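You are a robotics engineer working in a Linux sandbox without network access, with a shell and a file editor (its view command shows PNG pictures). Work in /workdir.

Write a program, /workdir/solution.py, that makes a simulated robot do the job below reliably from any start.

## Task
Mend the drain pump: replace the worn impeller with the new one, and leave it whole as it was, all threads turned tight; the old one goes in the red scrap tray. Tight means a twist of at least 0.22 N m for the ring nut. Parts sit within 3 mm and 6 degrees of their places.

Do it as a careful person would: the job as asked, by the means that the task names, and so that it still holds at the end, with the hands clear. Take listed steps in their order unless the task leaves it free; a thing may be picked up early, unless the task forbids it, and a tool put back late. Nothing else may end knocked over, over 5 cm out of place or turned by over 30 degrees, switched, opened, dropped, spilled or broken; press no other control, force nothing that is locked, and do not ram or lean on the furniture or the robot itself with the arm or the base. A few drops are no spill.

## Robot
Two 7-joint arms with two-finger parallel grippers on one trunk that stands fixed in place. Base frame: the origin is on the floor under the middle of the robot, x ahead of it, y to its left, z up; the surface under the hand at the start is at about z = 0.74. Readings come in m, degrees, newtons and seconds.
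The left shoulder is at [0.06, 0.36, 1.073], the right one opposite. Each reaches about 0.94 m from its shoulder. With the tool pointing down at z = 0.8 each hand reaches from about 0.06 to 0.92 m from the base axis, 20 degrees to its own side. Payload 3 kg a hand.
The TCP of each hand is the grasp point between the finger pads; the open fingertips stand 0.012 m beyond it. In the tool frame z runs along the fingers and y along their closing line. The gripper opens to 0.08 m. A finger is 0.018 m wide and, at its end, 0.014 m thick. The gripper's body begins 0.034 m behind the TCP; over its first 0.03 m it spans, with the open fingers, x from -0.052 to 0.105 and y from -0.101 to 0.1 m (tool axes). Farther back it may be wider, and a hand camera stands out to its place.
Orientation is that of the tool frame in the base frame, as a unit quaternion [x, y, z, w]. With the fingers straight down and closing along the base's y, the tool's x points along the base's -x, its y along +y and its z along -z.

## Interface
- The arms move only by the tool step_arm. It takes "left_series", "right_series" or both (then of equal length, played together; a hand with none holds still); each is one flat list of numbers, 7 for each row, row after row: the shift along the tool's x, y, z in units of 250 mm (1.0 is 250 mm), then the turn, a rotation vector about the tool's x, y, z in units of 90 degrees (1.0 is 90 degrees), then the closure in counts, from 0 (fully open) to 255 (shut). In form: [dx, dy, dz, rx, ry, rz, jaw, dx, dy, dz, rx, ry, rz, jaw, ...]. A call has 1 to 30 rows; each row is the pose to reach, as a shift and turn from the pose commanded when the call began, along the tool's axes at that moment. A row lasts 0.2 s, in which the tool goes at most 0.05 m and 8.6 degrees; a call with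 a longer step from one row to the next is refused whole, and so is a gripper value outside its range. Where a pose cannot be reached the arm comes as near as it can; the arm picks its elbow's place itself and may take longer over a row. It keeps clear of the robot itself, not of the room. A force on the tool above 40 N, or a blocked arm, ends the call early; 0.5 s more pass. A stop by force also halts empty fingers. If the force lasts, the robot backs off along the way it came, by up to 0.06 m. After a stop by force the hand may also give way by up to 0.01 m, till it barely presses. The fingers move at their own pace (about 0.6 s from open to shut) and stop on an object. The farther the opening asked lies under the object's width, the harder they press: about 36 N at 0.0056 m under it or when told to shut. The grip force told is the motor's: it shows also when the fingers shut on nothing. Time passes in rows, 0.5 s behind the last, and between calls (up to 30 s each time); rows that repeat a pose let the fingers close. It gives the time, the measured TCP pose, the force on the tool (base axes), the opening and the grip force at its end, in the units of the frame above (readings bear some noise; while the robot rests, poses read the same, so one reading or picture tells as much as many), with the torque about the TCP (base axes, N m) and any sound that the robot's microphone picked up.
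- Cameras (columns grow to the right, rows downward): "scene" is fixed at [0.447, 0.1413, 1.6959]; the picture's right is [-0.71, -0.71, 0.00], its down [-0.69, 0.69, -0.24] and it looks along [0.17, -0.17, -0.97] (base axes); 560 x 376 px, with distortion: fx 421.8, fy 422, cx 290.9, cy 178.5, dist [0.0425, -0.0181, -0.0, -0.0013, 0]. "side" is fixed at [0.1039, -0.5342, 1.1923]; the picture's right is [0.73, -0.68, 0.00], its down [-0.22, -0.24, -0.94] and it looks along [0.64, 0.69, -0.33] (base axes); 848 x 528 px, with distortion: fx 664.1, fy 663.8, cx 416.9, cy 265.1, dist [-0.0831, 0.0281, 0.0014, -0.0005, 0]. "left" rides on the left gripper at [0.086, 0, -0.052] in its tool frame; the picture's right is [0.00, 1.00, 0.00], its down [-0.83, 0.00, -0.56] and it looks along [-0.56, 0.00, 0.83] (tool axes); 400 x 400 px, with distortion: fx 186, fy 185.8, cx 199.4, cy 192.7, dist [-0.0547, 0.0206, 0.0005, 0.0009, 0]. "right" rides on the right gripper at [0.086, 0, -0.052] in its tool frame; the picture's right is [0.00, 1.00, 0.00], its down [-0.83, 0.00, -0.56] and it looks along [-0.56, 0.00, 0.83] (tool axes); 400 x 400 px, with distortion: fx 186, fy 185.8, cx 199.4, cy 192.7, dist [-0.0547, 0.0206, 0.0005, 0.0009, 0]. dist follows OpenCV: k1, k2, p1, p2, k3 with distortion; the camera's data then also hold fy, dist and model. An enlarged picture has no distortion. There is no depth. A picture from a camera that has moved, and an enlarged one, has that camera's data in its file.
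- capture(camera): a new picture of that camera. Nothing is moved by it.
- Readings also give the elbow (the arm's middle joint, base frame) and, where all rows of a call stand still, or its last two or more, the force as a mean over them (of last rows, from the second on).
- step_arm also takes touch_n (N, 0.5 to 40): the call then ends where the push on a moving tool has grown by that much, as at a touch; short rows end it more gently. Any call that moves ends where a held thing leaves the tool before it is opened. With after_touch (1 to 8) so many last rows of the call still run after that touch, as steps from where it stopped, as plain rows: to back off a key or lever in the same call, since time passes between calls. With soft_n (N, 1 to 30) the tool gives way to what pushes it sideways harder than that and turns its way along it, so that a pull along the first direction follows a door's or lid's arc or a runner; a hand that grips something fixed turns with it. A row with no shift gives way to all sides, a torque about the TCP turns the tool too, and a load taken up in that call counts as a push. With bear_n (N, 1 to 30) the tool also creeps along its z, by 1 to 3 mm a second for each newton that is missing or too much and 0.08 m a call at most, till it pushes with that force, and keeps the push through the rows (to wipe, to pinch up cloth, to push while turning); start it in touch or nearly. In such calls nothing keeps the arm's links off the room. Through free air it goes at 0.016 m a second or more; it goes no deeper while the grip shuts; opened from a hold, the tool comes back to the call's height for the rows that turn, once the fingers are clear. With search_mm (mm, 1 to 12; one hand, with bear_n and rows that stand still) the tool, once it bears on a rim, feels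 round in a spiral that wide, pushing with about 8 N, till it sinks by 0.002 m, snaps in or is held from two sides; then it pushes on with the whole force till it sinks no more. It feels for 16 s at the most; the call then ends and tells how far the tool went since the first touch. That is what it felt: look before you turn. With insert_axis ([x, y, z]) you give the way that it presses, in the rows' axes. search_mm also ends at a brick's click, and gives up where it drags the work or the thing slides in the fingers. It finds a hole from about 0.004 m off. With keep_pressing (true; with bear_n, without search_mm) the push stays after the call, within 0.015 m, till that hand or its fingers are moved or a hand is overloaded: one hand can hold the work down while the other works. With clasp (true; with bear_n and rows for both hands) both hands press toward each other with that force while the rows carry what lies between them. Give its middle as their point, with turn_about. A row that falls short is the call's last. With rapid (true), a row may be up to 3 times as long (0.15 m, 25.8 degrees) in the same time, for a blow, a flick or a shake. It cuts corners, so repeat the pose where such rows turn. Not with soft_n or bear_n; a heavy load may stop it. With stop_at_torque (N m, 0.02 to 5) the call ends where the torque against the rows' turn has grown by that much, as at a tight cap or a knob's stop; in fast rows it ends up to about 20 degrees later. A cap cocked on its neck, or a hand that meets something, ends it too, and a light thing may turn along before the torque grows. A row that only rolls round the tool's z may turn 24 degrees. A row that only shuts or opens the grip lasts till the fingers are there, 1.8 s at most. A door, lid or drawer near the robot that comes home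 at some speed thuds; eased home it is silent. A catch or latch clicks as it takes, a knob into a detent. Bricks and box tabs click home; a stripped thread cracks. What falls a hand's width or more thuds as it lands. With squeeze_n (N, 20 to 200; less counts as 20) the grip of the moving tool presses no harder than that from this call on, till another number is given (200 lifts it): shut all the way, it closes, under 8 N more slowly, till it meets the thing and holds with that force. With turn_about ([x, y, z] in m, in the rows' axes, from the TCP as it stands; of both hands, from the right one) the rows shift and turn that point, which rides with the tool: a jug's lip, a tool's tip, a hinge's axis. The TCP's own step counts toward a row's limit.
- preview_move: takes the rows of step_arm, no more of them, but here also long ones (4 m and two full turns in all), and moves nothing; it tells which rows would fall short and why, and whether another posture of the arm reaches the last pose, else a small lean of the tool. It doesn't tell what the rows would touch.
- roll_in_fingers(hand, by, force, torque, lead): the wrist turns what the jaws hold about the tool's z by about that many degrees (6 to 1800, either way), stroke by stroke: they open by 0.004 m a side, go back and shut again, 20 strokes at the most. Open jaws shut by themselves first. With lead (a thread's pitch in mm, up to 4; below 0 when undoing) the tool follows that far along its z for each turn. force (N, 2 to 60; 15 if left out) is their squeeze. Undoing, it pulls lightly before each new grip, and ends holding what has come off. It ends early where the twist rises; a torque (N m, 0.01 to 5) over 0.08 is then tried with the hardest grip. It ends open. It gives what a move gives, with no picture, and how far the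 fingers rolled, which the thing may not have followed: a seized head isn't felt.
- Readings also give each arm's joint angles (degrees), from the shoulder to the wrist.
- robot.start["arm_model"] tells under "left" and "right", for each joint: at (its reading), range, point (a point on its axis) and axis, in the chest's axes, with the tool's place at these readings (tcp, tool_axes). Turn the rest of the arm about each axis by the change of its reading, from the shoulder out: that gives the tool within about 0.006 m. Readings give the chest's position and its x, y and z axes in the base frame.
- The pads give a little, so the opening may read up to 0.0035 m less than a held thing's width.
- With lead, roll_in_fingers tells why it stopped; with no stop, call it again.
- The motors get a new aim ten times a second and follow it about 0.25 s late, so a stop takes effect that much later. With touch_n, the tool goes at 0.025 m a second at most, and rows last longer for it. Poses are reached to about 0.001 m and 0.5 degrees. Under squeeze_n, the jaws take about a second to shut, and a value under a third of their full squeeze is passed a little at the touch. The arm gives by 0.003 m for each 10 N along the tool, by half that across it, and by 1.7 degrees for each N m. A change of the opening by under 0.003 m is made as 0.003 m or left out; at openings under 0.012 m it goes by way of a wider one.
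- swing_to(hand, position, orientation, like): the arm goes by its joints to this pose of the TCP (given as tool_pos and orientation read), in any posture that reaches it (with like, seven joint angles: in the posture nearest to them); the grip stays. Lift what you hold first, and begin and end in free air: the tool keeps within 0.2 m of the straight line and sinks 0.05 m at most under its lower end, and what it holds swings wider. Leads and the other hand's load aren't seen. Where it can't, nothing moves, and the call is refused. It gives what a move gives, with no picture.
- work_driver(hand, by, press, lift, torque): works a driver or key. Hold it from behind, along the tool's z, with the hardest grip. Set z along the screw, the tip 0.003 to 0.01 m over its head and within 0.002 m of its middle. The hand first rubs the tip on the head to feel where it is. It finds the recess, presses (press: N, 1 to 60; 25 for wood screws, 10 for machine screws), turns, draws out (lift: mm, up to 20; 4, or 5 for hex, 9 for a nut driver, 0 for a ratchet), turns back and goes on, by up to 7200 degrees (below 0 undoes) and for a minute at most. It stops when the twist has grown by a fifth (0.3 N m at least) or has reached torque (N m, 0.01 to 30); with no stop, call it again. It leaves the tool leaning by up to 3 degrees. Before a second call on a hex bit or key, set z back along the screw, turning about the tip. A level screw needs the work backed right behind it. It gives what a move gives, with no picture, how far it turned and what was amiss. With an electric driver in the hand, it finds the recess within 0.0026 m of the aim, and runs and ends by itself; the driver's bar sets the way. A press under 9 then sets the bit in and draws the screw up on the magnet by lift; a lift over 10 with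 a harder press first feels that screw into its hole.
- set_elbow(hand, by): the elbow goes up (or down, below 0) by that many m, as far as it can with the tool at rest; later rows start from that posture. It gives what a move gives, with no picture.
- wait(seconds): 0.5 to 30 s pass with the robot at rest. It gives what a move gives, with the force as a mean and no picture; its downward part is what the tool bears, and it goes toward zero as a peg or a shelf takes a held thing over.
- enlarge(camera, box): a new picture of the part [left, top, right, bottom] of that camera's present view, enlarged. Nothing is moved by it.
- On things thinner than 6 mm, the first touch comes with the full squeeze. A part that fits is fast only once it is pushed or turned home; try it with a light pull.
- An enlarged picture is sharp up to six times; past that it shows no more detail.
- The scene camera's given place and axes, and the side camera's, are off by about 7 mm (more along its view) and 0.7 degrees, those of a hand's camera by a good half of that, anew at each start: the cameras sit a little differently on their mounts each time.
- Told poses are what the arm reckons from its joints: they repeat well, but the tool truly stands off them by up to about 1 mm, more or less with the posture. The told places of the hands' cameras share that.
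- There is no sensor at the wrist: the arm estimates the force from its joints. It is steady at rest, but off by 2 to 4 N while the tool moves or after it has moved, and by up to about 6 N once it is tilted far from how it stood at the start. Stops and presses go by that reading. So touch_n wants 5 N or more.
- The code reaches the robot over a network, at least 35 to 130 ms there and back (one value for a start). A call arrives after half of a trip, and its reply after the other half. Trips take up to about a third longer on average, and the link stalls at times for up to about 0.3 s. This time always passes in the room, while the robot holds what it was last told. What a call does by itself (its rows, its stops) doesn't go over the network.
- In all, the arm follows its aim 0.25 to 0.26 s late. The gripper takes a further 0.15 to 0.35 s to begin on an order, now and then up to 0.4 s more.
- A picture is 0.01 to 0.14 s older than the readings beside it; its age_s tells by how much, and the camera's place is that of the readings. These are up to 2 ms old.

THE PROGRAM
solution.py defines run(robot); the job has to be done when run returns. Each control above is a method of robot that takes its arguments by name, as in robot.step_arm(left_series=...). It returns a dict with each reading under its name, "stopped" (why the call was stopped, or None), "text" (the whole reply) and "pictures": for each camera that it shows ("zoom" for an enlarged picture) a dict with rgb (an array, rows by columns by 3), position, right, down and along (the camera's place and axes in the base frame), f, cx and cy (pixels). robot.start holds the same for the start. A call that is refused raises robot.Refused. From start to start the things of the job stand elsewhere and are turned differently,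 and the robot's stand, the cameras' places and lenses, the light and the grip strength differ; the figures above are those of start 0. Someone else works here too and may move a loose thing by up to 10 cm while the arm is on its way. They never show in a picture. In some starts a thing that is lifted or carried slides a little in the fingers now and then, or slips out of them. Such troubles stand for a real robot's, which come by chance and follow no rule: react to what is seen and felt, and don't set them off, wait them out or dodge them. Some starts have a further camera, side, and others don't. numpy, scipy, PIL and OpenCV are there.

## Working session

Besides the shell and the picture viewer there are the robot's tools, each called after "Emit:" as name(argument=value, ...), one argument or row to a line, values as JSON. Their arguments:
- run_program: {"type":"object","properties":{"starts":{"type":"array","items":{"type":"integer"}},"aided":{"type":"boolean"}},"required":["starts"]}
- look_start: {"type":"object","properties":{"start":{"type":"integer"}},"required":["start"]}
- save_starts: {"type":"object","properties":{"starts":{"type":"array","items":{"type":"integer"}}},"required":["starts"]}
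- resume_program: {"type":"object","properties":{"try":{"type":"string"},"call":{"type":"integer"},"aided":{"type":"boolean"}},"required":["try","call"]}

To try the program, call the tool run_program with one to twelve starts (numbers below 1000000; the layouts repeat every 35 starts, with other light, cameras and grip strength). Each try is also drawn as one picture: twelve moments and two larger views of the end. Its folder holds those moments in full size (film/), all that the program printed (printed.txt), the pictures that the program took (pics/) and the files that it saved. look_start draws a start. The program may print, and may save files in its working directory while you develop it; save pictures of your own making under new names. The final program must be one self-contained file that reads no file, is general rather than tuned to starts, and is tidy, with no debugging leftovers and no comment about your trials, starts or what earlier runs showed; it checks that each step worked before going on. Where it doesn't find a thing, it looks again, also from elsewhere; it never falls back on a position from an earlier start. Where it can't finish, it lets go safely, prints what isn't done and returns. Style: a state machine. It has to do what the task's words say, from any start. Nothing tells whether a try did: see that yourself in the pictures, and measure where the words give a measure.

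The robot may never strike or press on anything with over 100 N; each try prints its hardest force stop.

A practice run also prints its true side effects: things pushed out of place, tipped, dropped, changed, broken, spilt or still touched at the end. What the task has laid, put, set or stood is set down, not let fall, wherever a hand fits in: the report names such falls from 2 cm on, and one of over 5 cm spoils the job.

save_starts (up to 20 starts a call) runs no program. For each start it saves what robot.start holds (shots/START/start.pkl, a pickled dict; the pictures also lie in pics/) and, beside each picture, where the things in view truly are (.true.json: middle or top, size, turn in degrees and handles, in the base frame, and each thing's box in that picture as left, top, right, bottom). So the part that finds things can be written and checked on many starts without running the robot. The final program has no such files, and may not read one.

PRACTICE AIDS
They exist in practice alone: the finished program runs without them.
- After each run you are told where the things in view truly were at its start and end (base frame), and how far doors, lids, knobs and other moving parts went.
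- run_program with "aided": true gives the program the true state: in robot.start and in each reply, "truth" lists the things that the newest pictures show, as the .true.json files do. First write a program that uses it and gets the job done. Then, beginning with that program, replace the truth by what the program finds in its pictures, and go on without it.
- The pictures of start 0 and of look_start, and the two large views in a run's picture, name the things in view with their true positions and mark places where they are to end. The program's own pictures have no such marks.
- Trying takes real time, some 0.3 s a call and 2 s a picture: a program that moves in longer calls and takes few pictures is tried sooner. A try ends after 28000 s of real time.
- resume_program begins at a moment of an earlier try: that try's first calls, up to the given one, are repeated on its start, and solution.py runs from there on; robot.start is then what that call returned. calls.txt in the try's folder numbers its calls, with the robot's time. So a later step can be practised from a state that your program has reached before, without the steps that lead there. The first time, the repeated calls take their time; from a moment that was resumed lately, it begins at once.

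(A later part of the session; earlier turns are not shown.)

Emit:
run_program(
  starts=[1,3,9,13,16,19,22,27,29,33],
  aided=true,
)

```text
start 1: the program ran to its end; ended at 451 s after 251 calls; force stops 0; side effects: none; picture: runs/014_start1/film.png
truly, at the start (base frame, m): new impeller middle [0.831, 0.034, 0.77], turned 9.0 degrees; pump cover middle [0.755, 0.0, 0.834], turned -90.0 degrees; ring nut middle [0.755, 0.0, 0.819], turned -90.0 degrees; worn impeller middle [0.755, 0.0, 0.816], turned -90.0 degrees; pump scrap top [0.775, 0.215, 0.758], turned -90.0 degrees; red scrap tray middle [0.775, 0.215, 0.769], turned -90.0 degrees; drain pump body middle [0.755, 0.007, 0.787], turned -90.0 degrees
truly, at the end (base frame, m): new impeller middle [0.831, 0.034, 0.77], turned 9.0 degrees; pump cover middle [0.754, -0.118, 0.774], turned -105.0 degrees; ring nut middle [0.664, -0.099, 0.762], turned 168.0 degrees; worn impeller middle [0.777, 0.215, 0.774], turned -150.0 degrees; pump scrap top [0.775, 0.215, 0.758], turned -90.0 degrees
truly, parts that move: first clear tape length turns from 0 (shut) to 140 (open) degrees: 0 at the start, 0 to 0 on the way, 0 at the end; clear tape end turns from 0 (shut) to 140 (open) degrees: 0 at the start, 0 to 0 on the way, 0 at the end
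6 troubles; Not done: fit the new impeller; put the cover back; put the

start 3: the program ran to its end; ended at 499 s after 275 calls; force stops 0; side effects: none; picture: runs/014_start3/film.png
truly, at the start (base frame, m): new impeller middle [0.734, -0.3, 0.77], turned -56.0 degrees; pump cover middle [0.755, -0.15, 0.834], turned -90.0 degrees; ring nut middle [0.755, -0.15, 0.819], turned -90.0 degrees; worn impeller middle [0.755, -0.15, 0.816], turned -90.0 degrees; pump scrap top [0.775, 0.065, 0.758], turned -90.0 degrees; red scrap tray middle [0.775, 0.065, 0.769], turned -90.0 degrees; drain pump body middle [0.755, -0.143, 0.787], turned -90.0 degrees; drain pump board middle [0.755, -0.15, 0.751], turned -90.0 degrees
truly, at the end (base frame, m): new impeller middle [0.755, -0.15, 0.816], turned -2.0 degrees; pump cover middle [0.755, -0.15, 0.834], turned -100.0 degrees; ring nut middle [0.755, -0.15, 0.819], turned 146.0 degrees; worn impeller middle [0.776, 0.065, 0.774], turned -137.0 degrees; pump scrap top [0.775, 0.065, 0.758], turned -90.0 degrees
truly, parts that move: first clear tape length turns from 0 (shut) to 140 (open) degrees: -0 at the start, -0 to -0 on the way, -0 at the end; second clear tape length turns from 0 (shut) to 140 (open) degrees: 0 at the start, 0 to 0 on the way, 0 at the end; third clear tape length turns from 0 (shut) to 140 (open) degrees: 0 at the start, 0 to 0 on the way, 0 at the end; orange gun brake knob turns from 0 (shut) to 180 (open) degrees: 0 at the start, 0 to 0 on the way, 0 at the end; orange gun tape guide turns from 0 (shut) to 38 (open) degrees: -0.2 at the start, -0.2 to -0.2 on the way, -0.2 at the end; orange gun hub turns from 0 (shut) to 360 (open) degrees: -0 at the start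, -0 to -0 on the way, -0 at the end
0 troubles; The pump has its new impeller and is closed tight; the worn

start 9: the program ran to its end; ended at 537 s after 306 calls; force stops 0; side effects: none; picture: runs/014_start9/film.png
truly, at the start (base frame, m): new impeller middle [0.692, -0.081, 0.77], turned -99.0 degrees; pump cover middle [0.705, 0.05, 0.834], turned -90.0 degrees; ring nut middle [0.705, 0.05, 0.819], turned -90.0 degrees; worn impeller middle [0.705, 0.05, 0.816], turned -90.0 degrees; pump scrap top [0.725, 0.265, 0.758], turned -90.0 degrees; red scrap tray middle [0.725, 0.265, 0.769], turned -90.0 degrees; drain pump body middle [0.705, 0.057, 0.787], turned -90.0 degrees; drain pump board middle [0.705, 0.05, 0.751], turned -90.0 degrees; orange tape gun middle [0.906, -0.405, 0.782], turned 0.0 degrees
truly, at the end (base frame, m): new impeller middle [0.705, 0.05, 0.816], turned -90.0 degrees; pump cover middle [0.705, 0.05, 0.834], turned -109.0 degrees; ring nut middle [0.705, 0.05, 0.819], turned 102.0 degrees; worn impeller middle [0.729, 0.265, 0.774], turned -91.0 degrees; pump scrap top [0.725, 0.265, 0.758], turned -90.0 degrees
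truly, parts that move: orange gun tape guide turns from 0 (shut) to 38 (open) degrees: -0.2 at the start, -0.2 to -0.2 on the way, -0.2 at the end; orange gun roller turns from 0 (shut) to 360 (open) degrees: -0 at the start, -0 to -0 on the way, -0 at the end; orange gun brake knob turns from 0 (shut) to 180 (open) degrees: 0 at the start, 0 to 0 on the way, 0 at the end; orange gun hub turns from 0 (shut) to 360 (open) degrees: -0 at the start, -0 to -0 on the way, -0 at the end
1 troubles; The pump has its new impeller and is closed tight; the worn

start 13: the program ran to its end; ended at 490 s after 276 calls; force stops 0; side effects: none; picture: runs/014_start13/film.png
truly, at the start (base frame, m): new impeller middle [0.72, -0.194, 0.77], turned -32.0 degrees; pump cover middle [0.705, -0.1, 0.834], turned -90.0 degrees; ring nut middle [0.705, -0.1, 0.819], turned -90.0 degrees; worn impeller middle [0.705, -0.1, 0.816], turned -90.0 degrees; pump scrap top [0.725, 0.115, 0.758], turned -90.0 degrees; red scrap tray middle [0.725, 0.115, 0.769], turned -90.0 degrees; drain pump body middle [0.705, -0.093, 0.787], turned -90.0 degrees; drain pump board middle [0.705, -0.1, 0.751], turned -90.0 degrees
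truly, at the end (base frame, m): new impeller middle [0.705, -0.1, 0.816], turned -2.0 degrees; pump cover middle [0.705, -0.1, 0.834], turned -76.0 degrees; ring nut middle [0.705, -0.1, 0.819], turned 144.0 degrees; worn impeller middle [0.707, 0.117, 0.774], turned -165.0 degrees; pump scrap top [0.725, 0.115, 0.758], turned -90.0 degrees
truly, parts that move: clear tape end turns from 0 (shut) to 140 (open) degrees: 0 at the start, 0 to 0 on the way, 0 at the end; orange gun tape guide turns from 0 (shut) to 38 (open) degrees: -0.2 at the start, -0.2 to -0.2 on the way, -0.2 at the end
0 troubles; The pump has its new impeller and is closed tight; the worn

start 16: the program ran to its end; ended at 461 s after 258 calls; force stops 0; side effects: none; picture: runs/014_start16/film.png
truly, at the start (base frame, m): new impeller middle [0.695, -0.151, 0.77], turned -161.0 degrees; pump cover middle [0.705, 0.05, 0.834], turned -90.0 degrees; ring nut middle [0.705, 0.05, 0.819], turned -90.0 degrees; worn impeller middle [0.705, 0.05, 0.816], turned -90.0 degrees; pump scrap top [0.725, 0.265, 0.758], turned -90.0 degrees; drain pump body middle [0.705, 0.057, 0.787], turned -90.0 degrees; drain pump board middle [0.705, 0.05, 0.751], turned -90.0 degrees; red scrap tray middle [0.725, 0.265, 0.769], turned -90.0 degrees
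truly, at the end (base frame, m): new impeller middle [0.705, 0.05, 0.816], turned 180.0 degrees; pump cover middle [0.705, 0.05, 0.834], turned -141.0 degrees; ring nut middle [0.705, 0.05, 0.819], turned 173.0 degrees; worn impeller middle [0.727, 0.263, 0.774], turned -91.0 degrees; pump scrap top [0.725, 0.265, 0.758], turned -90.0 degrees
truly, parts that move: orange gun hub turns from 0 (shut) to 360 (open) degrees: -0 at the start, -0 to -0 on the way, -0 at the end; orange gun brake knob turns from 0 (shut) to 180 (open) degrees: 0 at the start, 0 to 0 on the way, 0 at the end; orange gun tape guide turns from 0 (shut) to 38 (open) degrees: -0.2 at the start, -0.2 to -0.2 on the way, -0.2 at the end; orange gun roller turns from 0 (shut) to 360 (open) degrees: -0 at the start, -0 to -0 on the way, -0 at the end
0 troubles; The pump has its new impeller and is closed tight; the worn

start 19: the program ran to its end; ended at 524 s after 289 calls; force stops 0; side effects: none; picture: runs/014_start19/film.png
truly, at the start (base frame, m): new impeller middle [0.793, -0.124, 0.77], turned -21.0 degrees; pump cover middle [0.705, -0.1, 0.834], turned -90.0 degrees; ring nut middle [0.705, -0.1, 0.819], turned -90.0 degrees; worn impeller middle [0.705, -0.1, 0.816], turned -90.0 degrees; pump scrap top [0.725, 0.115, 0.758], turned -90.0 degrees; red scrap tray middle [0.725, 0.115, 0.769], turned -90.0 degrees; drain pump body middle [0.705, -0.093, 0.787], turned -90.0 degrees; drain pump board middle [0.705, -0.1, 0.751], turned -90.0 degrees
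truly, at the end (base frame, m): new impeller middle [0.705, -0.1, 0.816], turned -1.0 degrees; pump cover middle [0.706, -0.1, 0.834], turned -89.0 degrees; ring nut middle [0.705, -0.1, 0.819], turned 157.0 degrees; worn impeller middle [0.708, 0.116, 0.774], turned 166.0 degrees; pump scrap top [0.725, 0.115, 0.758], turned -90.0 degrees
truly, parts that move: orange gun tape guide turns from 0 (shut) to 38 (open) degrees: -0.2 at the start, -0.2 to -0.2 on the way, -0.2 at the end; orange gun roller turns from 0 (shut) to 360 (open) degrees: -0 at the start, -0 to -0 on the way, -0 at the end
0 troubles; The pump has its new impeller and is closed tight; the worn

start 22: the program ran to its end; ended at 595 s after 356 calls; force stops 0; side effects: none; picture: runs/014_start22/film.png
truly, at the start (base frame, m): new impeller middle [0.843, -0.041, 0.77], turned -32.0 degrees; pump cover middle [0.755, -0.05, 0.834], turned -90.0 degrees; ring nut middle [0.755, -0.05, 0.819], turned -90.0 degrees; worn impeller middle [0.755, -0.05, 0.816], turned -90.0 degrees; pump scrap top [0.775, 0.165, 0.758], turned -90.0 degrees; drain pump body middle [0.755, -0.043, 0.787], turned -90.0 degrees; drain pump board middle [0.755, -0.05, 0.751], turned -90.0 degrees; red scrap tray middle [0.775, 0.165, 0.769], turned -90.0 degrees
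truly, at the end (base frame, m): new impeller middle [0.754, -0.051, 0.816], turned -91.0 degrees; pump cover middle [0.754, -0.05, 0.834], turned -98.0 degrees; ring nut middle [0.755, -0.05, 0.819], turned -13.0 degrees; worn impeller middle [0.763, 0.155, 0.774], turned -179.0 degrees; pump scrap top [0.775, 0.165, 0.758], turned -90.0 degrees
truly, parts that move: orange gun tape guide turns from 0 (shut) to 38 (open) degrees: -0.2 at the start, -0.2 to -0.2 on the way, -0.2 at the end; clear tape end turns from 0 (shut) to 140 (open) degrees: 0 at the start, 0 to 0 on the way, 0 at the end; eighth clear tape length turns from 0 (shut) to 140 (open) degrees: 0 at the start, 0 to 0 on the way, 0 at the end; seventh clear tape length turns from 0 (shut) to 140 (open) degrees: -0 at the start, -0 to -0 on the way, -0 at the end
0 troubles; The pump has its new impeller and is closed tight; the worn

start 27: the program ran to its end; ended at 584 s after 315 calls; force stops 1, the hardest at 40 N; side effects: pump body was pushed out of place; picture: runs/014_start27/film.png
truly, at the start (base frame, m): new impeller middle [0.772, -0.02, 0.77], turned 158.0 degrees; pump cover middle [0.705, 0.05, 0.834], turned -90.0 degrees; ring nut middle [0.705, 0.05, 0.819], turned -90.0 degrees; worn impeller middle [0.705, 0.05, 0.816], turned -90.0 degrees; pump scrap top [0.725, 0.265, 0.758], turned -90.0 degrees; red scrap tray middle [0.725, 0.265, 0.769], turned -90.0 degrees; drain pump body middle [0.705, 0.057, 0.787], turned -90.0 degrees
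truly, at the end (base frame, m): new impeller middle [0.618, 0.15, 0.816], turned -160.0 degrees; pump cover middle [0.618, 0.15, 0.834], turned -121.0 degrees; ring nut middle [0.618, 0.15, 0.82], turned -141.0 degrees; worn impeller middle [0.728, 0.265, 0.774], turned -106.0 degrees; pump scrap top [0.725, 0.265, 0.758], turned -90.0 degrees
truly, parts that move: first clear tape length turns from 0 (shut) to 140 (open) degrees: -0 at the start, -0 to -0 on the way, -0 at the end
1 troubles;  File "solution.py", line 1217, in nut_grip
    point = self.bench.pump.raised(self.bench.places[NUT].p[2] - self.bench.pump.p[2] + NUT.hold).p
                                   ~~~~~~~~~~~~~~~~~^^^^^
KeyError: Part(name='ring nut', shape=<<run_path>.Shape object at 0x7f6772688b90>, seat=-0.0078, hold=0.016, width=0.058, opening=0.08, lying=(90, 180), looks=<function <lambda> at 0x7f677269b2e0>)

start 29: the program ran to its end; ended at 522 s after 294 calls; force stops 0; side effects: none; picture: runs/014_start29/film.png
truly, at the start (base frame, m): new impeller middle [0.847, -0.092, 0.77], turned -48.0 degrees; pump cover middle [0.755, -0.1, 0.834], turned -90.0 degrees; ring nut middle [0.755, -0.1, 0.819], turned -90.0 degrees; worn impeller middle [0.755, -0.1, 0.816], turned -90.0 degrees; pump scrap top [0.775, 0.115, 0.758], turned -90.0 degrees; drain pump body middle [0.755, -0.093, 0.787], turned -90.0 degrees; drain pump board middle [0.755, -0.1, 0.751], turned -90.0 degrees; red scrap tray middle [0.775, 0.115, 0.769], turned -90.0 degrees
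truly, at the end (base frame, m): new impeller middle [0.755, -0.1, 0.816], turned -90.0 degrees; pump cover middle [0.755, -0.1, 0.834], turned -97.0 degrees; ring nut middle [0.755, -0.1, 0.819], turned 157.0 degrees; worn impeller middle [0.783, 0.121, 0.774], turned -148.0 degrees; pump scrap top [0.775, 0.115, 0.758], turned -90.0 degrees
truly, parts that move: orange gun brake knob turns from 0 (shut) to 180 (open) degrees: 0 at the start, 0 to 0 on the way, 0 at the end; orange gun tape guide turns from 0 (shut) to 38 (open) degrees: -0.2 at the start, -0.2 to -0.2 on the way, -0.2 at the end; orange gun hub turns from 0 (shut) to 360 (open) degrees: -0 at the start, -0 to -0 on the way, -0 at the end; first clear tape length turns from 0 (shut) to 140 (open) degrees: -0 at the start, -0 to -0 on the way, -0 at the end; second clear tape length turns from 0 (shut) to 140 (open) degrees: 0 at the start, 0 to 0 on the way, 0 at the end
0 troubles; The pump has its new impeller and is closed tight; the worn

start 33: the program ran to its end; ended at 638 s after 388 calls; force stops 0; side effects: none; picture: runs/014_start33/film.png
truly, at the start (base frame, m): new impeller middle [0.821, -0.167, 0.77], turned 148.0 degrees; pump cover middle [0.805, -0.05, 0.834], turned -90.0 degrees; ring nut middle [0.805, -0.05, 0.819], turned -90.0 degrees; worn impeller middle [0.805, -0.05, 0.816], turned -90.0 degrees; pump scrap top [0.825, 0.165, 0.758], turned -90.0 degrees; red scrap tray middle [0.825, 0.165, 0.769], turned -90.0 degrees; drain pump body middle [0.805, -0.043, 0.787], turned -90.0 degrees
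truly, at the end (base frame, m): new impeller middle [0.805, -0.051, 0.816], turned 179.0 degrees; pump cover middle [0.805, -0.051, 0.834], turned -105.0 degrees; ring nut middle [0.805, -0.05, 0.819], turned 70.0 degrees; worn impeller middle [0.81, 0.164, 0.774], turned -77.0 degrees; pump scrap top [0.825, 0.165, 0.758], turned -90.0 degrees
truly, parts that move: orange gun tape guide turns from 0 (shut) to 38 (open) degrees: -0.2 at the start, -0.2 to -0.2 on the way, -0.2 at the end; orange gun brake knob turns from 0 (shut) to 180 (open) degrees: 0 at the start, 0 to 0 on the way, 0 at the end; orange gun hub turns from 0 (shut) to 360 (open) degrees: -0 at the start, -0 to -0 on the way, -0 at the end; orange gun roller turns from 0 (shut) to 360 (open) degrees: -0 at the start, -0 to -0 on the way, -0 at the end
0 troubles; The pump has its new impeller and is closed tight; the worn
```

```bash
cd /workdir && ls && wc -l src/*.py dev/*.py && cat mk.sh && cat src/10_head.py src/20_geom.py src/30_shape.py src/35_parts.py
```

```text
__pycache__
dev
mk.sh
pics
runs
shots
solution.py
src
start0
tab.py
v
   23 src/10_head.py
   81 src/20_geom.py
   87 src/30_shape.py
   45 src/35_parts.py
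  238 src/40_see.py
  132 src/50_arm.py
  150 src/55_bench.py
  141 src/60_eyes.py
  385 src/70_job.py
   16 dev/c1.py
   21 dev/c2.py
   19 dev/c3.py
   13 dev/c4.py
   19 dev/e1.py
   50 dev/e2.py
   62 dev/e3.py
   43 dev/e4.py
   43 dev/e5.py
   22 dev/e6.py
   25 dev/e7.py
   25 dev/e8.py
    9 dev/mont.py
   17 dev/r1.py
   20 dev/r2.py
   55 dev/t.py
   69 dev/wrap.py
   69 dev/xlib.py
 1879 total
#!/bin/bash
cd /workdir; cat src/*.py > solution.py; [ "$1" = final ] || cat dev/${1:-wrap}.py >> solution.py; python3 -c "import ast;ast.parse(open('solution.py').read())"; wc -l solution.py
"""Mend the drain pump: swap the worn impeller for the new one and close the pump tight.

The overhead camera finds the board and what lies on it.  A hand camera, calibrated on the
pump, places each part by fitting its edges: on the board, in the fingers and on the pump.
A state machine takes the pump apart, builds it up again and checks every step.

Lengths are in metres and angles in degrees; only the tables of shapes are in millimetres.
"""
import itertools
from collections import Counter, namedtuple
from functools import cached_property, lru_cache

import cv2
import numpy as np
from scipy import ndimage
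from scipy.spatial.transform import Rotation

MM = 0.001
UP = np.array([0.0, 0.0, 1.0])


class Trouble(Exception):
    """A step did not work; the text tells what was seen or felt."""


# ---------------------------------------------------------------- geometry

def turn(vector):
    """Rotation matrix of a rotation vector."""
    return cv2.Rodrigues(np.radians(np.asarray(vector, float)))[0]


def turn_vector(matrix):
    return Rotation.from_matrix(matrix).as_rotvec(degrees=True)


def unit(vectors):
    return vectors / (np.linalg.norm(vectors, axis=-1, keepdims=True) + 1e-12)


def heading(degrees):
    return np.array([np.cos(np.radians(degrees)), np.sin(np.radians(degrees)), 0.0])


def bearing(vector):
    return np.degrees(np.arctan2(vector[1], vector[0]))


def wrap(angle, period=360.0):
    return (angle + period / 2) % period - period / 2


def at_height(point, z):
    return np.array([point[0], point[1], z])


def flat_distance(a, b):
    return float(np.hypot(a[0] - b[0], a[1] - b[1]))


class Pose:
    """A rigid placement: origin p and axes R."""

    def __init__(self, p, R=None):
        self.p = np.array(p, float)
        self.R = np.eye(3) if R is None else np.array(R, float)

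    def __matmul__(self, other):
        return Pose(self.p + self.R @ other.p, self.R @ other.R)

    def inverse(self):
        return Pose(-self.R.T @ self.p, self.R.T)

    def to_world(self, points):
        return np.asarray(points) @ self.R.T + self.p

    def to_local(self, points):
        return (np.asarray(points) - self.p) @ self.R

    def shifted(self, shift):
        return Pose(self.p + shift, self.R)

    def raised(self, height):
        return self.shifted(height * UP)

    def turned(self, vector, pivot):
        rotation = turn(vector)
        return Pose(pivot + rotation @ (self.p - pivot), rotation @ self.R)

    def gap(self, other):
        """Distance and angle to another pose."""
        return np.linalg.norm(other.p - self.p), np.linalg.norm(turn_vector(self.R.T @ other.R))

    @property
    def tilt(self):
        return np.degrees(np.arccos(np.clip(self.R[2, 2], -1, 1)))

    @property
    def yaw(self):
        return bearing(self.R[:, 0])


def upright(point, yaw=0.0):
    return Pose(point, turn([0, 0, yaw]))


# ---------------------------------------------------------------- shapes

class Shape:
    """A turned part: its section (radius, height), its sharp rings and outer walls, and any boxes on it."""

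    CELL = 0.2 * MM

    def __init__(self, section, rings, walls, boxes=()):
        section = np.array(section, float) * MM
        self.rings = np.array(rings, float) * MM
        self.walls = np.array(walls, float) * MM
        self.boxes = np.array(boxes, float).reshape(-1, 2, 3) * MM
        self.radius, self.bottom, self.top = section[:, 0].max(), section[:, 1].min(), section[:, 1].max()
        self.middle = (self.bottom + self.top) / 2 * UP
        self.size = np.hypot(self.radius, (self.top - self.bottom) / 2)
        self.hull = np.array([radius * heading(angle) + z * UP for radius, z in cv2.convexHull(
            section.astype(np.float32))[:, 0] for angle in range(0, 360, 15)])
        cells = np.round((section - [0, self.bottom]) / self.CELL).astype(np.int32) + [0, 2]
        cells[section[:, 0] == 0, 0] = -5
        filled = np.zeros((cells[:, 1].max() + 3, cells[:, 0].max() + 3), np.uint8)
        self.filled = cv2.erode(cv2.fillPoly(filled, [cells], 1), np.ones((5, 5), np.uint8)) > 0

    def contains(self, points):
        column = (np.hypot(points[..., 0], points[..., 1]) / self.CELL + 0.5).astype(int)
        row = ((points[..., 2] - self.bottom) / self.CELL + 2.5).astype(int)
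        inside = self.filled[row.clip(0, self.filled.shape[0] - 1), column.clip(0, self.filled.shape[1] - 1)]
        for low, high in self.boxes:
            inside = inside | ((points > low + 0.3 * MM) & (points < high - 0.3 * MM)).all(-1)
        return inside

    def edges(self, eye, spacing):
        """Points and tangents of the edges that an eye may see, all in the part's own axes."""
        points, tangents, lines = [], [], []
        for radius, z in self.rings:
            angle = np.linspace(0, 2 * np.pi, max(8, int(2 * np.pi * radius / spacing)), endpoint=False)
            cos, sin = np.cos(angle), np.sin(angle)
            points.append(np.stack([radius * cos, radius * sin, np.full_like(cos, z)], 1))
            tangents.append(np.stack([-sin, cos, 0 * cos], 1))
        for radius, low, high in self.walls:
            graze = radius / max(np.hypot(eye[0], eye[1]), 1e-6)
            for side in (-1, 1) if graze < 1 else ():
                out = radius * heading(bearing(eye) + side * np.degrees(np.arccos(graze)))
                lines.append((out + low * UP, out + high * UP))
        for box in self.boxes:
            corners = np.array(list(itertools.product(*box.T)))
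            lines += [(corners[i], corners[i | bit]) for bit in (1, 2, 4) for i in range(8) if not i & bit]
        for a, b in lines:
            count = int(np.linalg.norm(b - a) / spacing)
            if count > 2:
                points.append(a + (b - a) * ((np.arange(count) + 0.5) / count)[:, None])
                tangents.append(np.tile(unit(b - a), (count, 1)))
        return np.concatenate(points), np.concatenate(tangents)

    def resting(self, axes, point):
        """The pose with these axes in which the shape lies on the level of a point, its middle over it."""
        lowest = (self.hull @ axes[2]).min()
        return Pose(at_height(point - axes @ self.middle, point[2] - lowest), axes)


class Stack:
    """Shapes on a common axis, each at its height, seen as one."""

    middle, size = 5 * MM * UP, 42 * MM

    def __init__(self, layers):
        self.layers = layers

    def contains(self, points):
        return np.any([shape.contains(points - z * UP) for shape, z in self.layers], 0)

    def edges(self, eye, spacing):
        found = [(*shape.edges(eye - z * UP, spacing), z) for shape, z in self.layers]
        return np.concatenate([points + z * UP for points, _, z in found]), np.concatenate([f[1] for f in found])


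class Fingers:
    """The two fingers at a given opening, in the tool's axes, as something that hides edges."""

    def __init__(self, width):
        self.half = width / 2

    def contains(self, points):
        out = np.abs(points[..., 1]) - self.half
        bulge = np.clip(-points[..., 2] - 0.007, 0, 0.016)
        return (np.abs(points[..., 0]) < 0.011) & (points[..., 2] < 0.013) & (out > -0.0005) & (out < 0.016 + bulge)


# ---------------------------------------------------------------- the parts

TABLE_Z = 0.74
BOARD_THICKNESS, BOARD_SIZE = 0.014, (0.26, 0.6)
TRAY_FLOOR, TRAY_RIM, TRAY_SIZE = 0.004, 0.03, (0.1, 0.12)
PUMP_HEIGHT = 0.066                 # the housing's rim over the board; heights on the pump count from that rim
PITCH, THREAD = 2.5 * MM, 7.5 * MM  # the ring nut's rise in one turn, and from tight to free
# The cleats, the motor and the outlet: middle along the outlet, half width, half length, top.
PUMP_BLOCKS = ((0, 0.037, 0.057, -0.057), (-0.0105, 0.024, 0.0355, -0.027), (0.032, 0.011, 0.032, -0.01))

HOUSING = Shape(
    section=[(0, -25), (29, -25), (29, -12), (28.4, -11.2), (25.5, -11.2), (25.5, -1), (24.5, 0), (22, 0),
             (22, -21), (0, -21)],
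    rings=[(29, -24.4), (28.4, -11.2), (24.5, 0), (22, 0)],
    walls=[(29, -24, -12)])
RING = Shape(
    section=[(26.4, 0), (29.2, 0), (29.2, 14.2), (28.6, 15), (17.8, 15), (17.8, 11.8), (26.4, 11.8)],
    rings=[(29.2, 0), (26.4, 0), (28.6, 15.1), (26.4, 15.1), (17.8, 14.9), (17.8, 11.8)],
    walls=[(29.2, 1, 14)])
SPOUTED_LID = Shape(
    section=[(11, 0), (21.5, 0), (21.5, 6), (25, 6), (25, 10), (14, 10), (14, 33), (15, 33.2), (14, 39.2),
             (13, 40.1), (11, 40.1)],
    rings=[(21.5, 0), (25, 6), (25, 10), (14, 10), (15, 33.2), (14, 39.2), (13, 40.1), (11, 40.1)],
    walls=[(14, 10, 33)])
IMPELLER = Shape(
    section=[(0, 0), (19, 0), (19, 2), (6, 2), (6, 15), (7, 15), (7, 30.7), (5.7, 32), (0, 32)],
    rings=[(19, 0), (19, 2), (7, 15), (7, 30.7), (5.7, 32)],
    walls=[(7, 15, 30.7)],
    boxes=[((-6.2, -6.2, 2), (6.2, 6.2, 15)), ((6.2, -1, 2), (18, 1, 12)), ((-18, -1, 2), (-6.2, 1, 12)),
           ((-1, 6.2, 2), (1, 18, 12)), ((-1, -18, 2), (1, -6.2, 12))])

# seat: height of its foot on the pump; hold: height of the grip over its foot; width: the grip's reading on it;
# opening: of the jaws on the way to it; lying: its tilts at rest other than upright;
# looks: a test of shade, warmth and redness, each relative to the board's wood.
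Part = namedtuple("Part", "name shape seat hold width opening lying looks")
NUT = Part("ring nut", RING, -0.0078, 0.016, 0.058, 0.08, (90, 180),
           lambda shade, warmth, redness: warmth < -0.9)
COVER = Part("cover", SPOUTED_LID, -0.006, 0.028, 0.0273, 0.055, (111, 180),
             lambda shade, warmth, redness: (shade < -1.0) & (warmth < -0.15))
WORN = Part("worn impeller", IMPELLER, -0.02, 0.034, 0.013, 0.036, (113,),
            lambda shade, warmth, redness: (redness > 0.12) & (shade < -0.2))
NEW = WORN._replace(name="new impeller",
                    looks=lambda shade, warmth, redness: (shade > -0.45) & (warmth < -0.17))
```

```bash
cd /workdir && cat src/40_see.py src/50_arm.py
```

```text
# ---------------------------------------------------------------- pictures and edge fitting

class View:
    """A picture with its camera; mount is the camera's true place relative to its told one."""

    RAY = np.geomspace(0.6 * MM, 0.09, 52)

    def __init__(self, picture, mount=None):
        self.rgb = picture["rgb"]
        axes = np.stack([picture["right"], picture["down"], picture["along"]], 1)
        self.told = Pose(picture["position"], Rotation.from_matrix(axes).as_matrix())
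        self.camera = self.told @ mount if mount else self.told
        self.f, self.centre = picture["f"], np.array([picture["cx"], picture["cy"]])
        self.dist = np.array(picture.get("dist", np.zeros(5)), float)
        self.blockers = []

    def project(self, points, camera=None):
        local = (camera or self.camera).to_local(points)
        xy = local[..., :2] / np.maximum(local[..., 2:], 0.005)
        r2 = np.minimum((xy ** 2).sum(-1, keepdims=True), 4.0)
        return self.centre + self.f * xy * (1 + self.dist[0] * r2 + self.dist[1] * r2 ** 2)

    def on_level(self, pixel, z):
        """Where the ray through a pixel meets the height z."""
        ray = self.camera.R @ np.append((np.asarray(pixel) - self.centre) / self.f, 1)
        return self.camera.p + ray * (z - self.camera.p[2]) / ray[2]

    def scale(self, point):
        """Pixels to the metre at a point."""
        return self.f / max(self.camera.to_local(point)[2], 0.02)

    def shows(self, pixels, margin=3):
        return ((pixels >= margin) & (pixels < np.array(self.rgb.shape[1::-1]) - margin)).all(-1)

    def sees(self, points, bodies=()):
        """Which points are in the picture and hidden neither by the blockers nor by these bodies."""
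        rays = points[:, None] + unit(self.camera.p - points)[:, None] * self.RAY[:, None]
        seen = self.shows(self.project(points))
        for body, place in [*bodies, *self.blockers]:
            seen[seen] = ~body.contains(place.to_local(rays[seen])).any(1)
        return seen

    def sample(self, image, pixels):
        pixels = np.asarray(pixels, np.float32)
        return cv2.remap(image, pixels[..., 0], pixels[..., 1], cv2.INTER_LINEAR, borderMode=cv2.BORDER_REPLICATE)

    @cached_property
    def tones(self):
        """Shade, warmth and redness: the logarithms of brightness, of red over blue and of red over green."""
        red, green, blue = cv2.split(np.log(cv2.GaussianBlur(self.rgb.astype(np.float32), (0, 0), 1.0) + 8))
        return cv2.merge([(red + green + blue) / 3, red - blue, red - green])

    @cached_property
    def gradient(self):
        """Slopes of the tones, to the right and downward."""
        return [cv2.Sobel(self.tones, cv2.CV_32F, dx, 1 - dx, scale=1 / 8) for dx in (1, 0)]

    def strength(self, right, down, normal):
        """From 0 to 1, how much slopes look like an edge with this normal; and the slope across that edge."""
        across = np.linalg.norm(right * normal[..., :1] + down * normal[..., 1:], axis=-1)
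        along = np.linalg.norm(down * normal[..., :1] - right * normal[..., 1:], axis=-1)
        straight = np.clip(1 - 3 * (along / (across + 1e-6)) ** 2, 0, 1)
        return straight * across ** 2 / (across ** 2 + 0.025 ** 2), across


EDGE_ERROR = 0.07 * MM  # what is left of the errors of one picture's edges, all taken together

Edges = namedtuple("Edges", "points pixels normals")
Fit = namedtuple("Fit", "pose match mount")


def visible_edges(view, shape, pose, spacing=1.0 * MM):
    """The shape's edges that are in the picture and hidden neither by itself nor by the view's blockers."""
    points, tangents = shape.edges(pose.to_local(view.camera.p), spacing)
    world = pose.to_world(points)
    pixels, seen = view.project(world), view.sees(world, [(shape, pose)])
    direction = unit(view.project(world + 0.1 * MM * tangents @ pose.R.T) - pixels)
    return Edges(points[seen], pixels[seen], direction[seen][:, ::-1] * [1, -1])


def edge_peaks(view, edges, reach):
    """Along each edge point's normal: the offsets in pixels, and the strengths, of the picture's edges."""
    steps = np.arange(-reach - 1, reach + 2.0)
    tangents = edges.normals[:, ::-1] * [-1, 1]
    line = edges.pixels[:, None] + steps[:, None] * edges.normals[:, None]
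    right, down = (np.mean([view.sample(g, line + k * tangents[:, None]) for k in (-2, 0, 2)], 0) for g in view.gradient)
    strength, slope = view.strength(right, down, edges.normals[:, None])
    before, here, after = slope[:, :-2], slope[:, 1:-1], slope[:, 2:]
    peak = (here > before) & (here >= after)
    offset = steps[1:-1] + peak * 0.5 * (before - after) / np.minimum(before - 2 * here + after, -1e-9)
    return offset, strength[:, 1:-1] * peak


def match_of(view, shape, pose):
    """From 0 to 1, how well the picture bears out the shape's edges."""
    edges = visible_edges(view, shape, pose)
    if len(edges.points) < 20:
        return 0.0
    offset, strength = edge_peaks(view, edges, 4)
    slack = max(1.0, 0.35 * MM * view.scale(pose.p))
    return float((strength * np.exp(-0.5 * (offset / slack) ** 2)).max(1).mean())


def edge_maps(view, blur):
    """For twelve directions of the normal, how near each pixel is to an edge of that direction."""
    right, down = view.gradient
    grid = np.stack(np.meshgrid(*(np.arange(n, dtype=np.float32) for n in view.rgb.shape[1::-1])), -1)
    maps = []
    for k in range(12):
        normal = heading(15 * k)[:2].astype(np.float32)
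        strength, slope = view.strength(right, down, normal)
        peak = (slope > view.sample(slope, grid - normal)) & (slope >= view.sample(slope, grid + normal))
        spread = cv2.GaussianBlur((strength * peak).astype(np.float32), (0, 0), blur)
        maps.append(np.minimum(spread * blur * 2.5, 1))
    return maps


def search(view, shape, guesses, reach, count=3):
    """Slide each guessed pose over its level, as far as reach, and give the likeliest placements."""
    scale = view.scale(guesses[0].p)
    maps = edge_maps(view, max(1.2, 0.7 * MM * scale))
    span = int(reach * scale) + 1
    maps = [np.pad(m, span) for m in maps]
    found = []
    for guess in guesses:
        edges = visible_edges(view, shape, guess, 1.5 * MM)
        if len(edges.points) < 15:
            continue
        votes = np.zeros((2 * span + 1,) * 2, np.float32)
        sectors = np.round(np.degrees(np.arctan2(edges.normals[:, 1], edges.normals[:, 0])) / 15).astype(int) % 12
        for (u, v), sector in zip(np.round(edges.pixels).astype(int), sectors):
            votes += maps[sector][v:v + 2 * span + 1, u:u + 2 * span + 1]
        row, column = np.unravel_index(votes.argmax(), votes.shape)
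        middle = guess.to_world(shape.middle)
        moved = view.on_level(view.project(middle) + [column - span, row - span], middle[2])
        found.append((votes.max() / len(sectors), guess.shifted(moved - middle)))
    return [pose for _, pose in sorted(found, key=lambda f: -f[0])[:count]]


def refine(views, shape, pose, freedom, frame=None, mount=None, mount_freedom=(0,) * 6, start=1.5 * MM):
    """Pull the shape's edges onto those of the pictures.

    freedom tells how far the part may shift along and turn about the axes of frame (0: not at all);
    mount_freedom does so for the camera on its mount.
    """
    frame = frame or Pose(pose.p)
    spread = np.array([*freedom, *mount_freedom], float)
    free = np.flatnonzero(spread)

    def placed(x):
        full = np.zeros(12)
        full[free] = x * spread[free]
        part = frame @ Pose(full[:3], turn(full[3:6])) @ frame.inverse() @ pose
        return part, mount and mount @ Pose(full[6:9], turn(full[9:]))

    def offsets(x, sets):
        part, moved = placed(x)
        return np.concatenate([
            ((view.project(part.to_world(e.points), moved and view.told @ moved) - e.pixels) * e.normals).sum(1)
            for view, e in sets])

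    x = np.zeros(len(free))
    for window in np.geomspace(start, 0.3 * MM, 4):
        part, moved = placed(x)
        for view in views if moved else ():
            view.camera = view.told @ moved
        sets = [(view, visible_edges(view, shape, part)) for view in views]
        sets = [(view, edges) for view, edges in sets if len(edges.points) >= 20]
        if not sets:
            return Fit(pose, 0.0, mount)
        scale = np.mean([view.scale(part.p) for view, _ in sets])
        width = max(1.0, window * scale)
        where, strength = map(np.concatenate, zip(*(edge_peaks(view, e, int(3 * width)) for view, e in sets)))
        jacobian = np.stack([offsets(x + 1e-3 * step, sets) / 1e-3 for step in np.eye(len(x))], 1)
        change = np.zeros(len(x))
        for _ in range(8):
            pull = strength * np.exp(-0.5 * ((where - (jacobian @ change)[:, None]) / width) ** 2)
            total = pull.sum(1)
            aim = (pull * where).sum(1) / (total + 1e-9)
            weights = total / (total + 0.3)
            weighted = jacobian.T * weights * len(sets) / (weights.sum() + 1e-9) / (EDGE_ERROR * scale) ** 2
            change = np.linalg.solve(weighted @ jacobian + np.eye(len(x)), weighted @ aim - x)
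        x = x + change
    part, moved = placed(x)
    for view in views if moved else ():
        view.camera = view.told @ moved
    return Fit(part, float(np.mean([match_of(view, shape, part) for view in views])), moved)


def best_fit(view, shape, guesses, reach, freedom, axes=None):
    """Search about the guesses, refine the likeliest placements and give the one that matches best."""
    fits = [refine([view], shape, pose, freedom, Pose(pose.to_world(shape.middle), axes))
            for pose in search(view, shape, guesses, reach)]
    return max(fits, key=lambda fit: fit.match, default=Fit(guesses[0], 0.0, None))


def calibrate(views, shape, guess):
    """From views all round a shape: its pose, and the true place of the hand camera on its mount."""
    places = [best_fit(view, shape, [guess], 0.025, (3 * MM,) * 3 + (0,) * 3).pose.p for view in views]
    equations = [np.hstack([np.eye(3), -view.told.R]) for view in views] + [[[0, 0, 0.5, 0, 0, 0]]]
    targets = np.concatenate(places + [[0.5 * guess.p[2]]])
    first = np.linalg.lstsq(np.concatenate(equations), targets, rcond=None)[0]
    return refine(views, shape, Pose(first[:3], guess.R), (3 * MM, 3 * MM, 1 * MM, 0, 0, 0),
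                  mount=Pose(first[3:]), mount_freedom=(3 * MM,) * 3 + (0.4,) * 3)


def level_map(view, centre, half, cell):
    """The points of a square grid on the level of centre, their tones, and which of them the view sees."""
    steps = np.arange(-half, half + cell / 2, cell)
    points = centre + np.stack(np.meshgrid(steps, steps, [0.0], indexing="ij"), -1)[:, :, 0]
    pixels = view.project(points)
    seen = view.sees(points.reshape(-1, 3)).reshape(points.shape[:2]) if view.blockers else view.shows(pixels)
    return points, view.sample(view.tones, pixels), seen


def is_wood(tones):
    return (tones[..., 1] > 0.09) & (tones[..., 2] < 0.22)


def is_red(tones):
    return tones[..., 2] > 0.27


def find_rectangle(view, test, size, centre, half, cell):
    """The rectangle of a size that best covers the tones which pass a test, and the share of it that does so."""
    points, tones, seen = level_map(view, centre, half, cell)
    votes = np.where(test(tones), 1, -1).astype(np.float32) * seen
    middle = (len(votes) - 1) / 2
    window = (int(size[1] / cell) | 1, int(size[0] / cell) | 1)
    best = (-np.inf, None)
    for yaw in np.arange(-90, 90, 1.5):
        turned = cv2.warpAffine(votes, cv2.getRotationMatrix2D((middle, middle), -yaw, 1), votes.shape)
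        cover = cv2.GaussianBlur(cv2.blur(turned, window, borderType=cv2.BORDER_CONSTANT), (0, 0), 1.5)
        if cover.max() > best[0]:
            offset = (np.array(np.unravel_index(cover.argmax(), cover.shape)) - middle) * cell
            best = (cover.max(), upright(centre, yaw) @ Pose([*offset, 0]))
    return best[1], best[0]


# ---------------------------------------------------------------- the arms

DOWN = np.diag([-1.0, 1.0, -1.0])
FULL_OPENING = 0.08


def tool_axes(yaw, lean=0.0):
    """Fingers down, the hand camera on the side away from yaw; lean raises the camera's side."""
    return turn([0, 0, yaw]) @ turn([0, lean, 0]) @ DOWN


def tilt_and_yaw(axes):
    """Split the tool's axes into a level rotation vector and a turn about the vertical."""
    tilt = unit(np.array([axes[1, 2], -axes[0, 2], 0])) * np.degrees(np.arccos(np.clip(-axes[2, 2], -1, 1)))
    return tilt, bearing(-turn(-tilt) @ axes[:, 0])


@lru_cache(maxsize=None)
def hand_points(opening):
    """Points that fill the fingers, the gripper's body, its camera and the wrist, in the tool's axes."""
    half = opening / 2 / MM
    boxes = [((-21, -102, -110), (21, 102, -34)), ((-53, -18, -82), (-28, 18, -38)), ((70, -14, -78), (106, 14, -36)),
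             ((21, -8, -105), (70, 8, -70)), ((-42, -42, -200), (42, 42, -118))]
    for side in (-1, 1):
        boxes += [((-9.5, side * half, -10), (9.5, side * (half + 14), 12)),
                  ((-9.5, side * half, -34), (9.5, side * (half + 26), -20))]
    grids = [itertools.product(*(np.linspace(a, b, 2 + int(abs(b - a) / step)) for a, b, step in zip(*box, (13, 13, 30))))
             for box in boxes]
    return np.array([point for grid in grids for point in grid]) * MM


class Arm:
    """One arm: its readings, its reach, its moves and what it holds."""

    STRETCH = 0.713  # from the shoulder to the wrist's pivot, at most
    TWIST = 144      # the wrist's roll to either side of its middle, at most

    def __init__(self, robot, side):
        self.robot, self.side = robot, side
        sign = 1 if side == "left" else -1
        self.shoulder = np.array(robot.start["chest position"]) + [0.06, 0.36 * sign, 0]
        self.home = Pose(self.shoulder + [0.32, 0.09 * sign, -0.02], DOWN)
        self.mid_twist = -46 * sign
        self.opening = FULL_OPENING
        self.part = self.grasp = None  # the held part, and its pose in the tool's axes
        self.mount = None
        self.note(robot.start)
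        self.lens = robot.start["pictures"][side]
        self.camera_place = self.pose.inverse() @ View(self.lens).told

    def note(self, reply):
        self.pose = Pose(reply[self.side + "_tool_pos"], Rotation.from_quat(reply[self.side + "_orientation"]).as_matrix())
        self.width = reply[self.side + "_grip_width"]
        self.torque = np.array(reply[self.side + "_ft_torque"])

    def azimuth(self, point):
        return bearing(point - self.shoulder)

    def twist(self, pose):
        """The hand's yaw from the arm's own direction, counted on as far as the wrist rolls."""
        return self.mid_twist + wrap(tilt_and_yaw(pose.R)[1] - self.azimuth(pose.p) - self.mid_twist)

    def stretch(self, pose):
        wrist = pose.p - 0.207 * pose.R[:, 2] - self.shoulder
        along = wrist @ pose.R[:, 2]
        return np.hypot(along, np.sqrt(wrist @ wrist - along ** 2) - 0.088)

    def reaches(self, pose):
        return self.stretch(pose) < self.STRETCH and abs(self.twist(pose) - self.mid_twist) < self.TWIST

    def path(self, start, goal, step=0.04):
        """Poses in a straight line, turning the way that the wrist allows."""
        tilts = [tilt_and_yaw(pose.R)[0] for pose in (start, goal)]
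        yaws = [self.azimuth(pose.p) + self.twist(pose) for pose in (start, goal)]
        angle = np.hypot(yaws[1] - yaws[0], np.linalg.norm(tilts[1] - tilts[0]))
        count = int(max(np.linalg.norm(goal.p - start.p) / step, angle / 8)) + 1
        return [Pose(point, turn(tilt) @ tool_axes(yaw)) for point, tilt, yaw in zip(
            *(np.linspace(*ends, count + 1)[1:] for ends in ((start.p, goal.p), tilts, yaws)))]

    def play(self, poses, may_stop=False, **options):
        """Run through the poses and tell whether that was stopped early."""
        jaw = 255 * (1 - self.opening / FULL_OPENING)
        for first in range(0, len(poses), 30):
            rows = [self.pose.inverse() @ pose for pose in poses[first:first + 30]]
            series = [float(value) for row in rows for value in (*row.p / 0.25, *turn_vector(row.R) / 90, jaw)]
            reply = self.robot.step_arm(**{self.side + "_series": series}, **options)
            self.note(reply)
            if self.part and self.width < 0.6 * self.part.width:
                raise Trouble(f"the {self.part.name} has left the fingers")
            if reply["stopped"] and not may_stop:
                raise Trouble(f"the {self.side} arm {reply['stopped']}")
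            if reply["stopped"]:
                return True
        return False

    def move(self, *goals):
        """Go through free air by way of the goals, and come to rest closely on the last."""
        self.play([pose for start, goal in zip((self.pose, *goals), goals) for pose in self.path(start, goal)])
        distance, angle = self.pose.gap(goals[-1])
        if distance > 0.008 or angle > 4:
            raise Trouble(f"the {self.side} arm fell short by {distance / MM:.0f} mm and {angle:.0f} degrees")
        if distance > 0.3 * MM or angle > 0.4:
            self.play([goals[-1]])

    def feel_to(self, goal, force, step):
        """Go toward the goal until something is touched, and tell how far from it that was."""
        self.play(self.path(self.pose, goal, step), may_stop=True, touch_n=force)
        return np.linalg.norm(self.pose.p - goal.p)

    def rise(self, height):
        self.play(self.path(self.pose, self.pose.raised(height), 0.01))

    def grip(self, part, pose, squeeze=200):
        self.opening = 0.0
        self.play([self.pose] * 2, squeeze_n=squeeze)
        if abs(self.width - part.width) > 3 * MM:
            raise Trouble(f"the grip on the {part.name} reads {self.width / MM:.1f} mm")
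        self.part, self.grasp = part, self.pose.inverse() @ pose
        self.grasp.p[1] -= self.grasp.to_world(part.hold * UP)[1]

    def open(self, opening=FULL_OPENING):
        self.part = self.grasp = None
        if opening != self.opening:
            self.opening = opening
            self.play([self.pose])

    def outline(self):
        """Points of the hand and of what it holds, in the tool's axes."""
        points = hand_points(self.part.width if self.part else self.opening)
        return np.concatenate([points, self.grasp.to_world(self.part.shape.hull)]) if self.part else points
```

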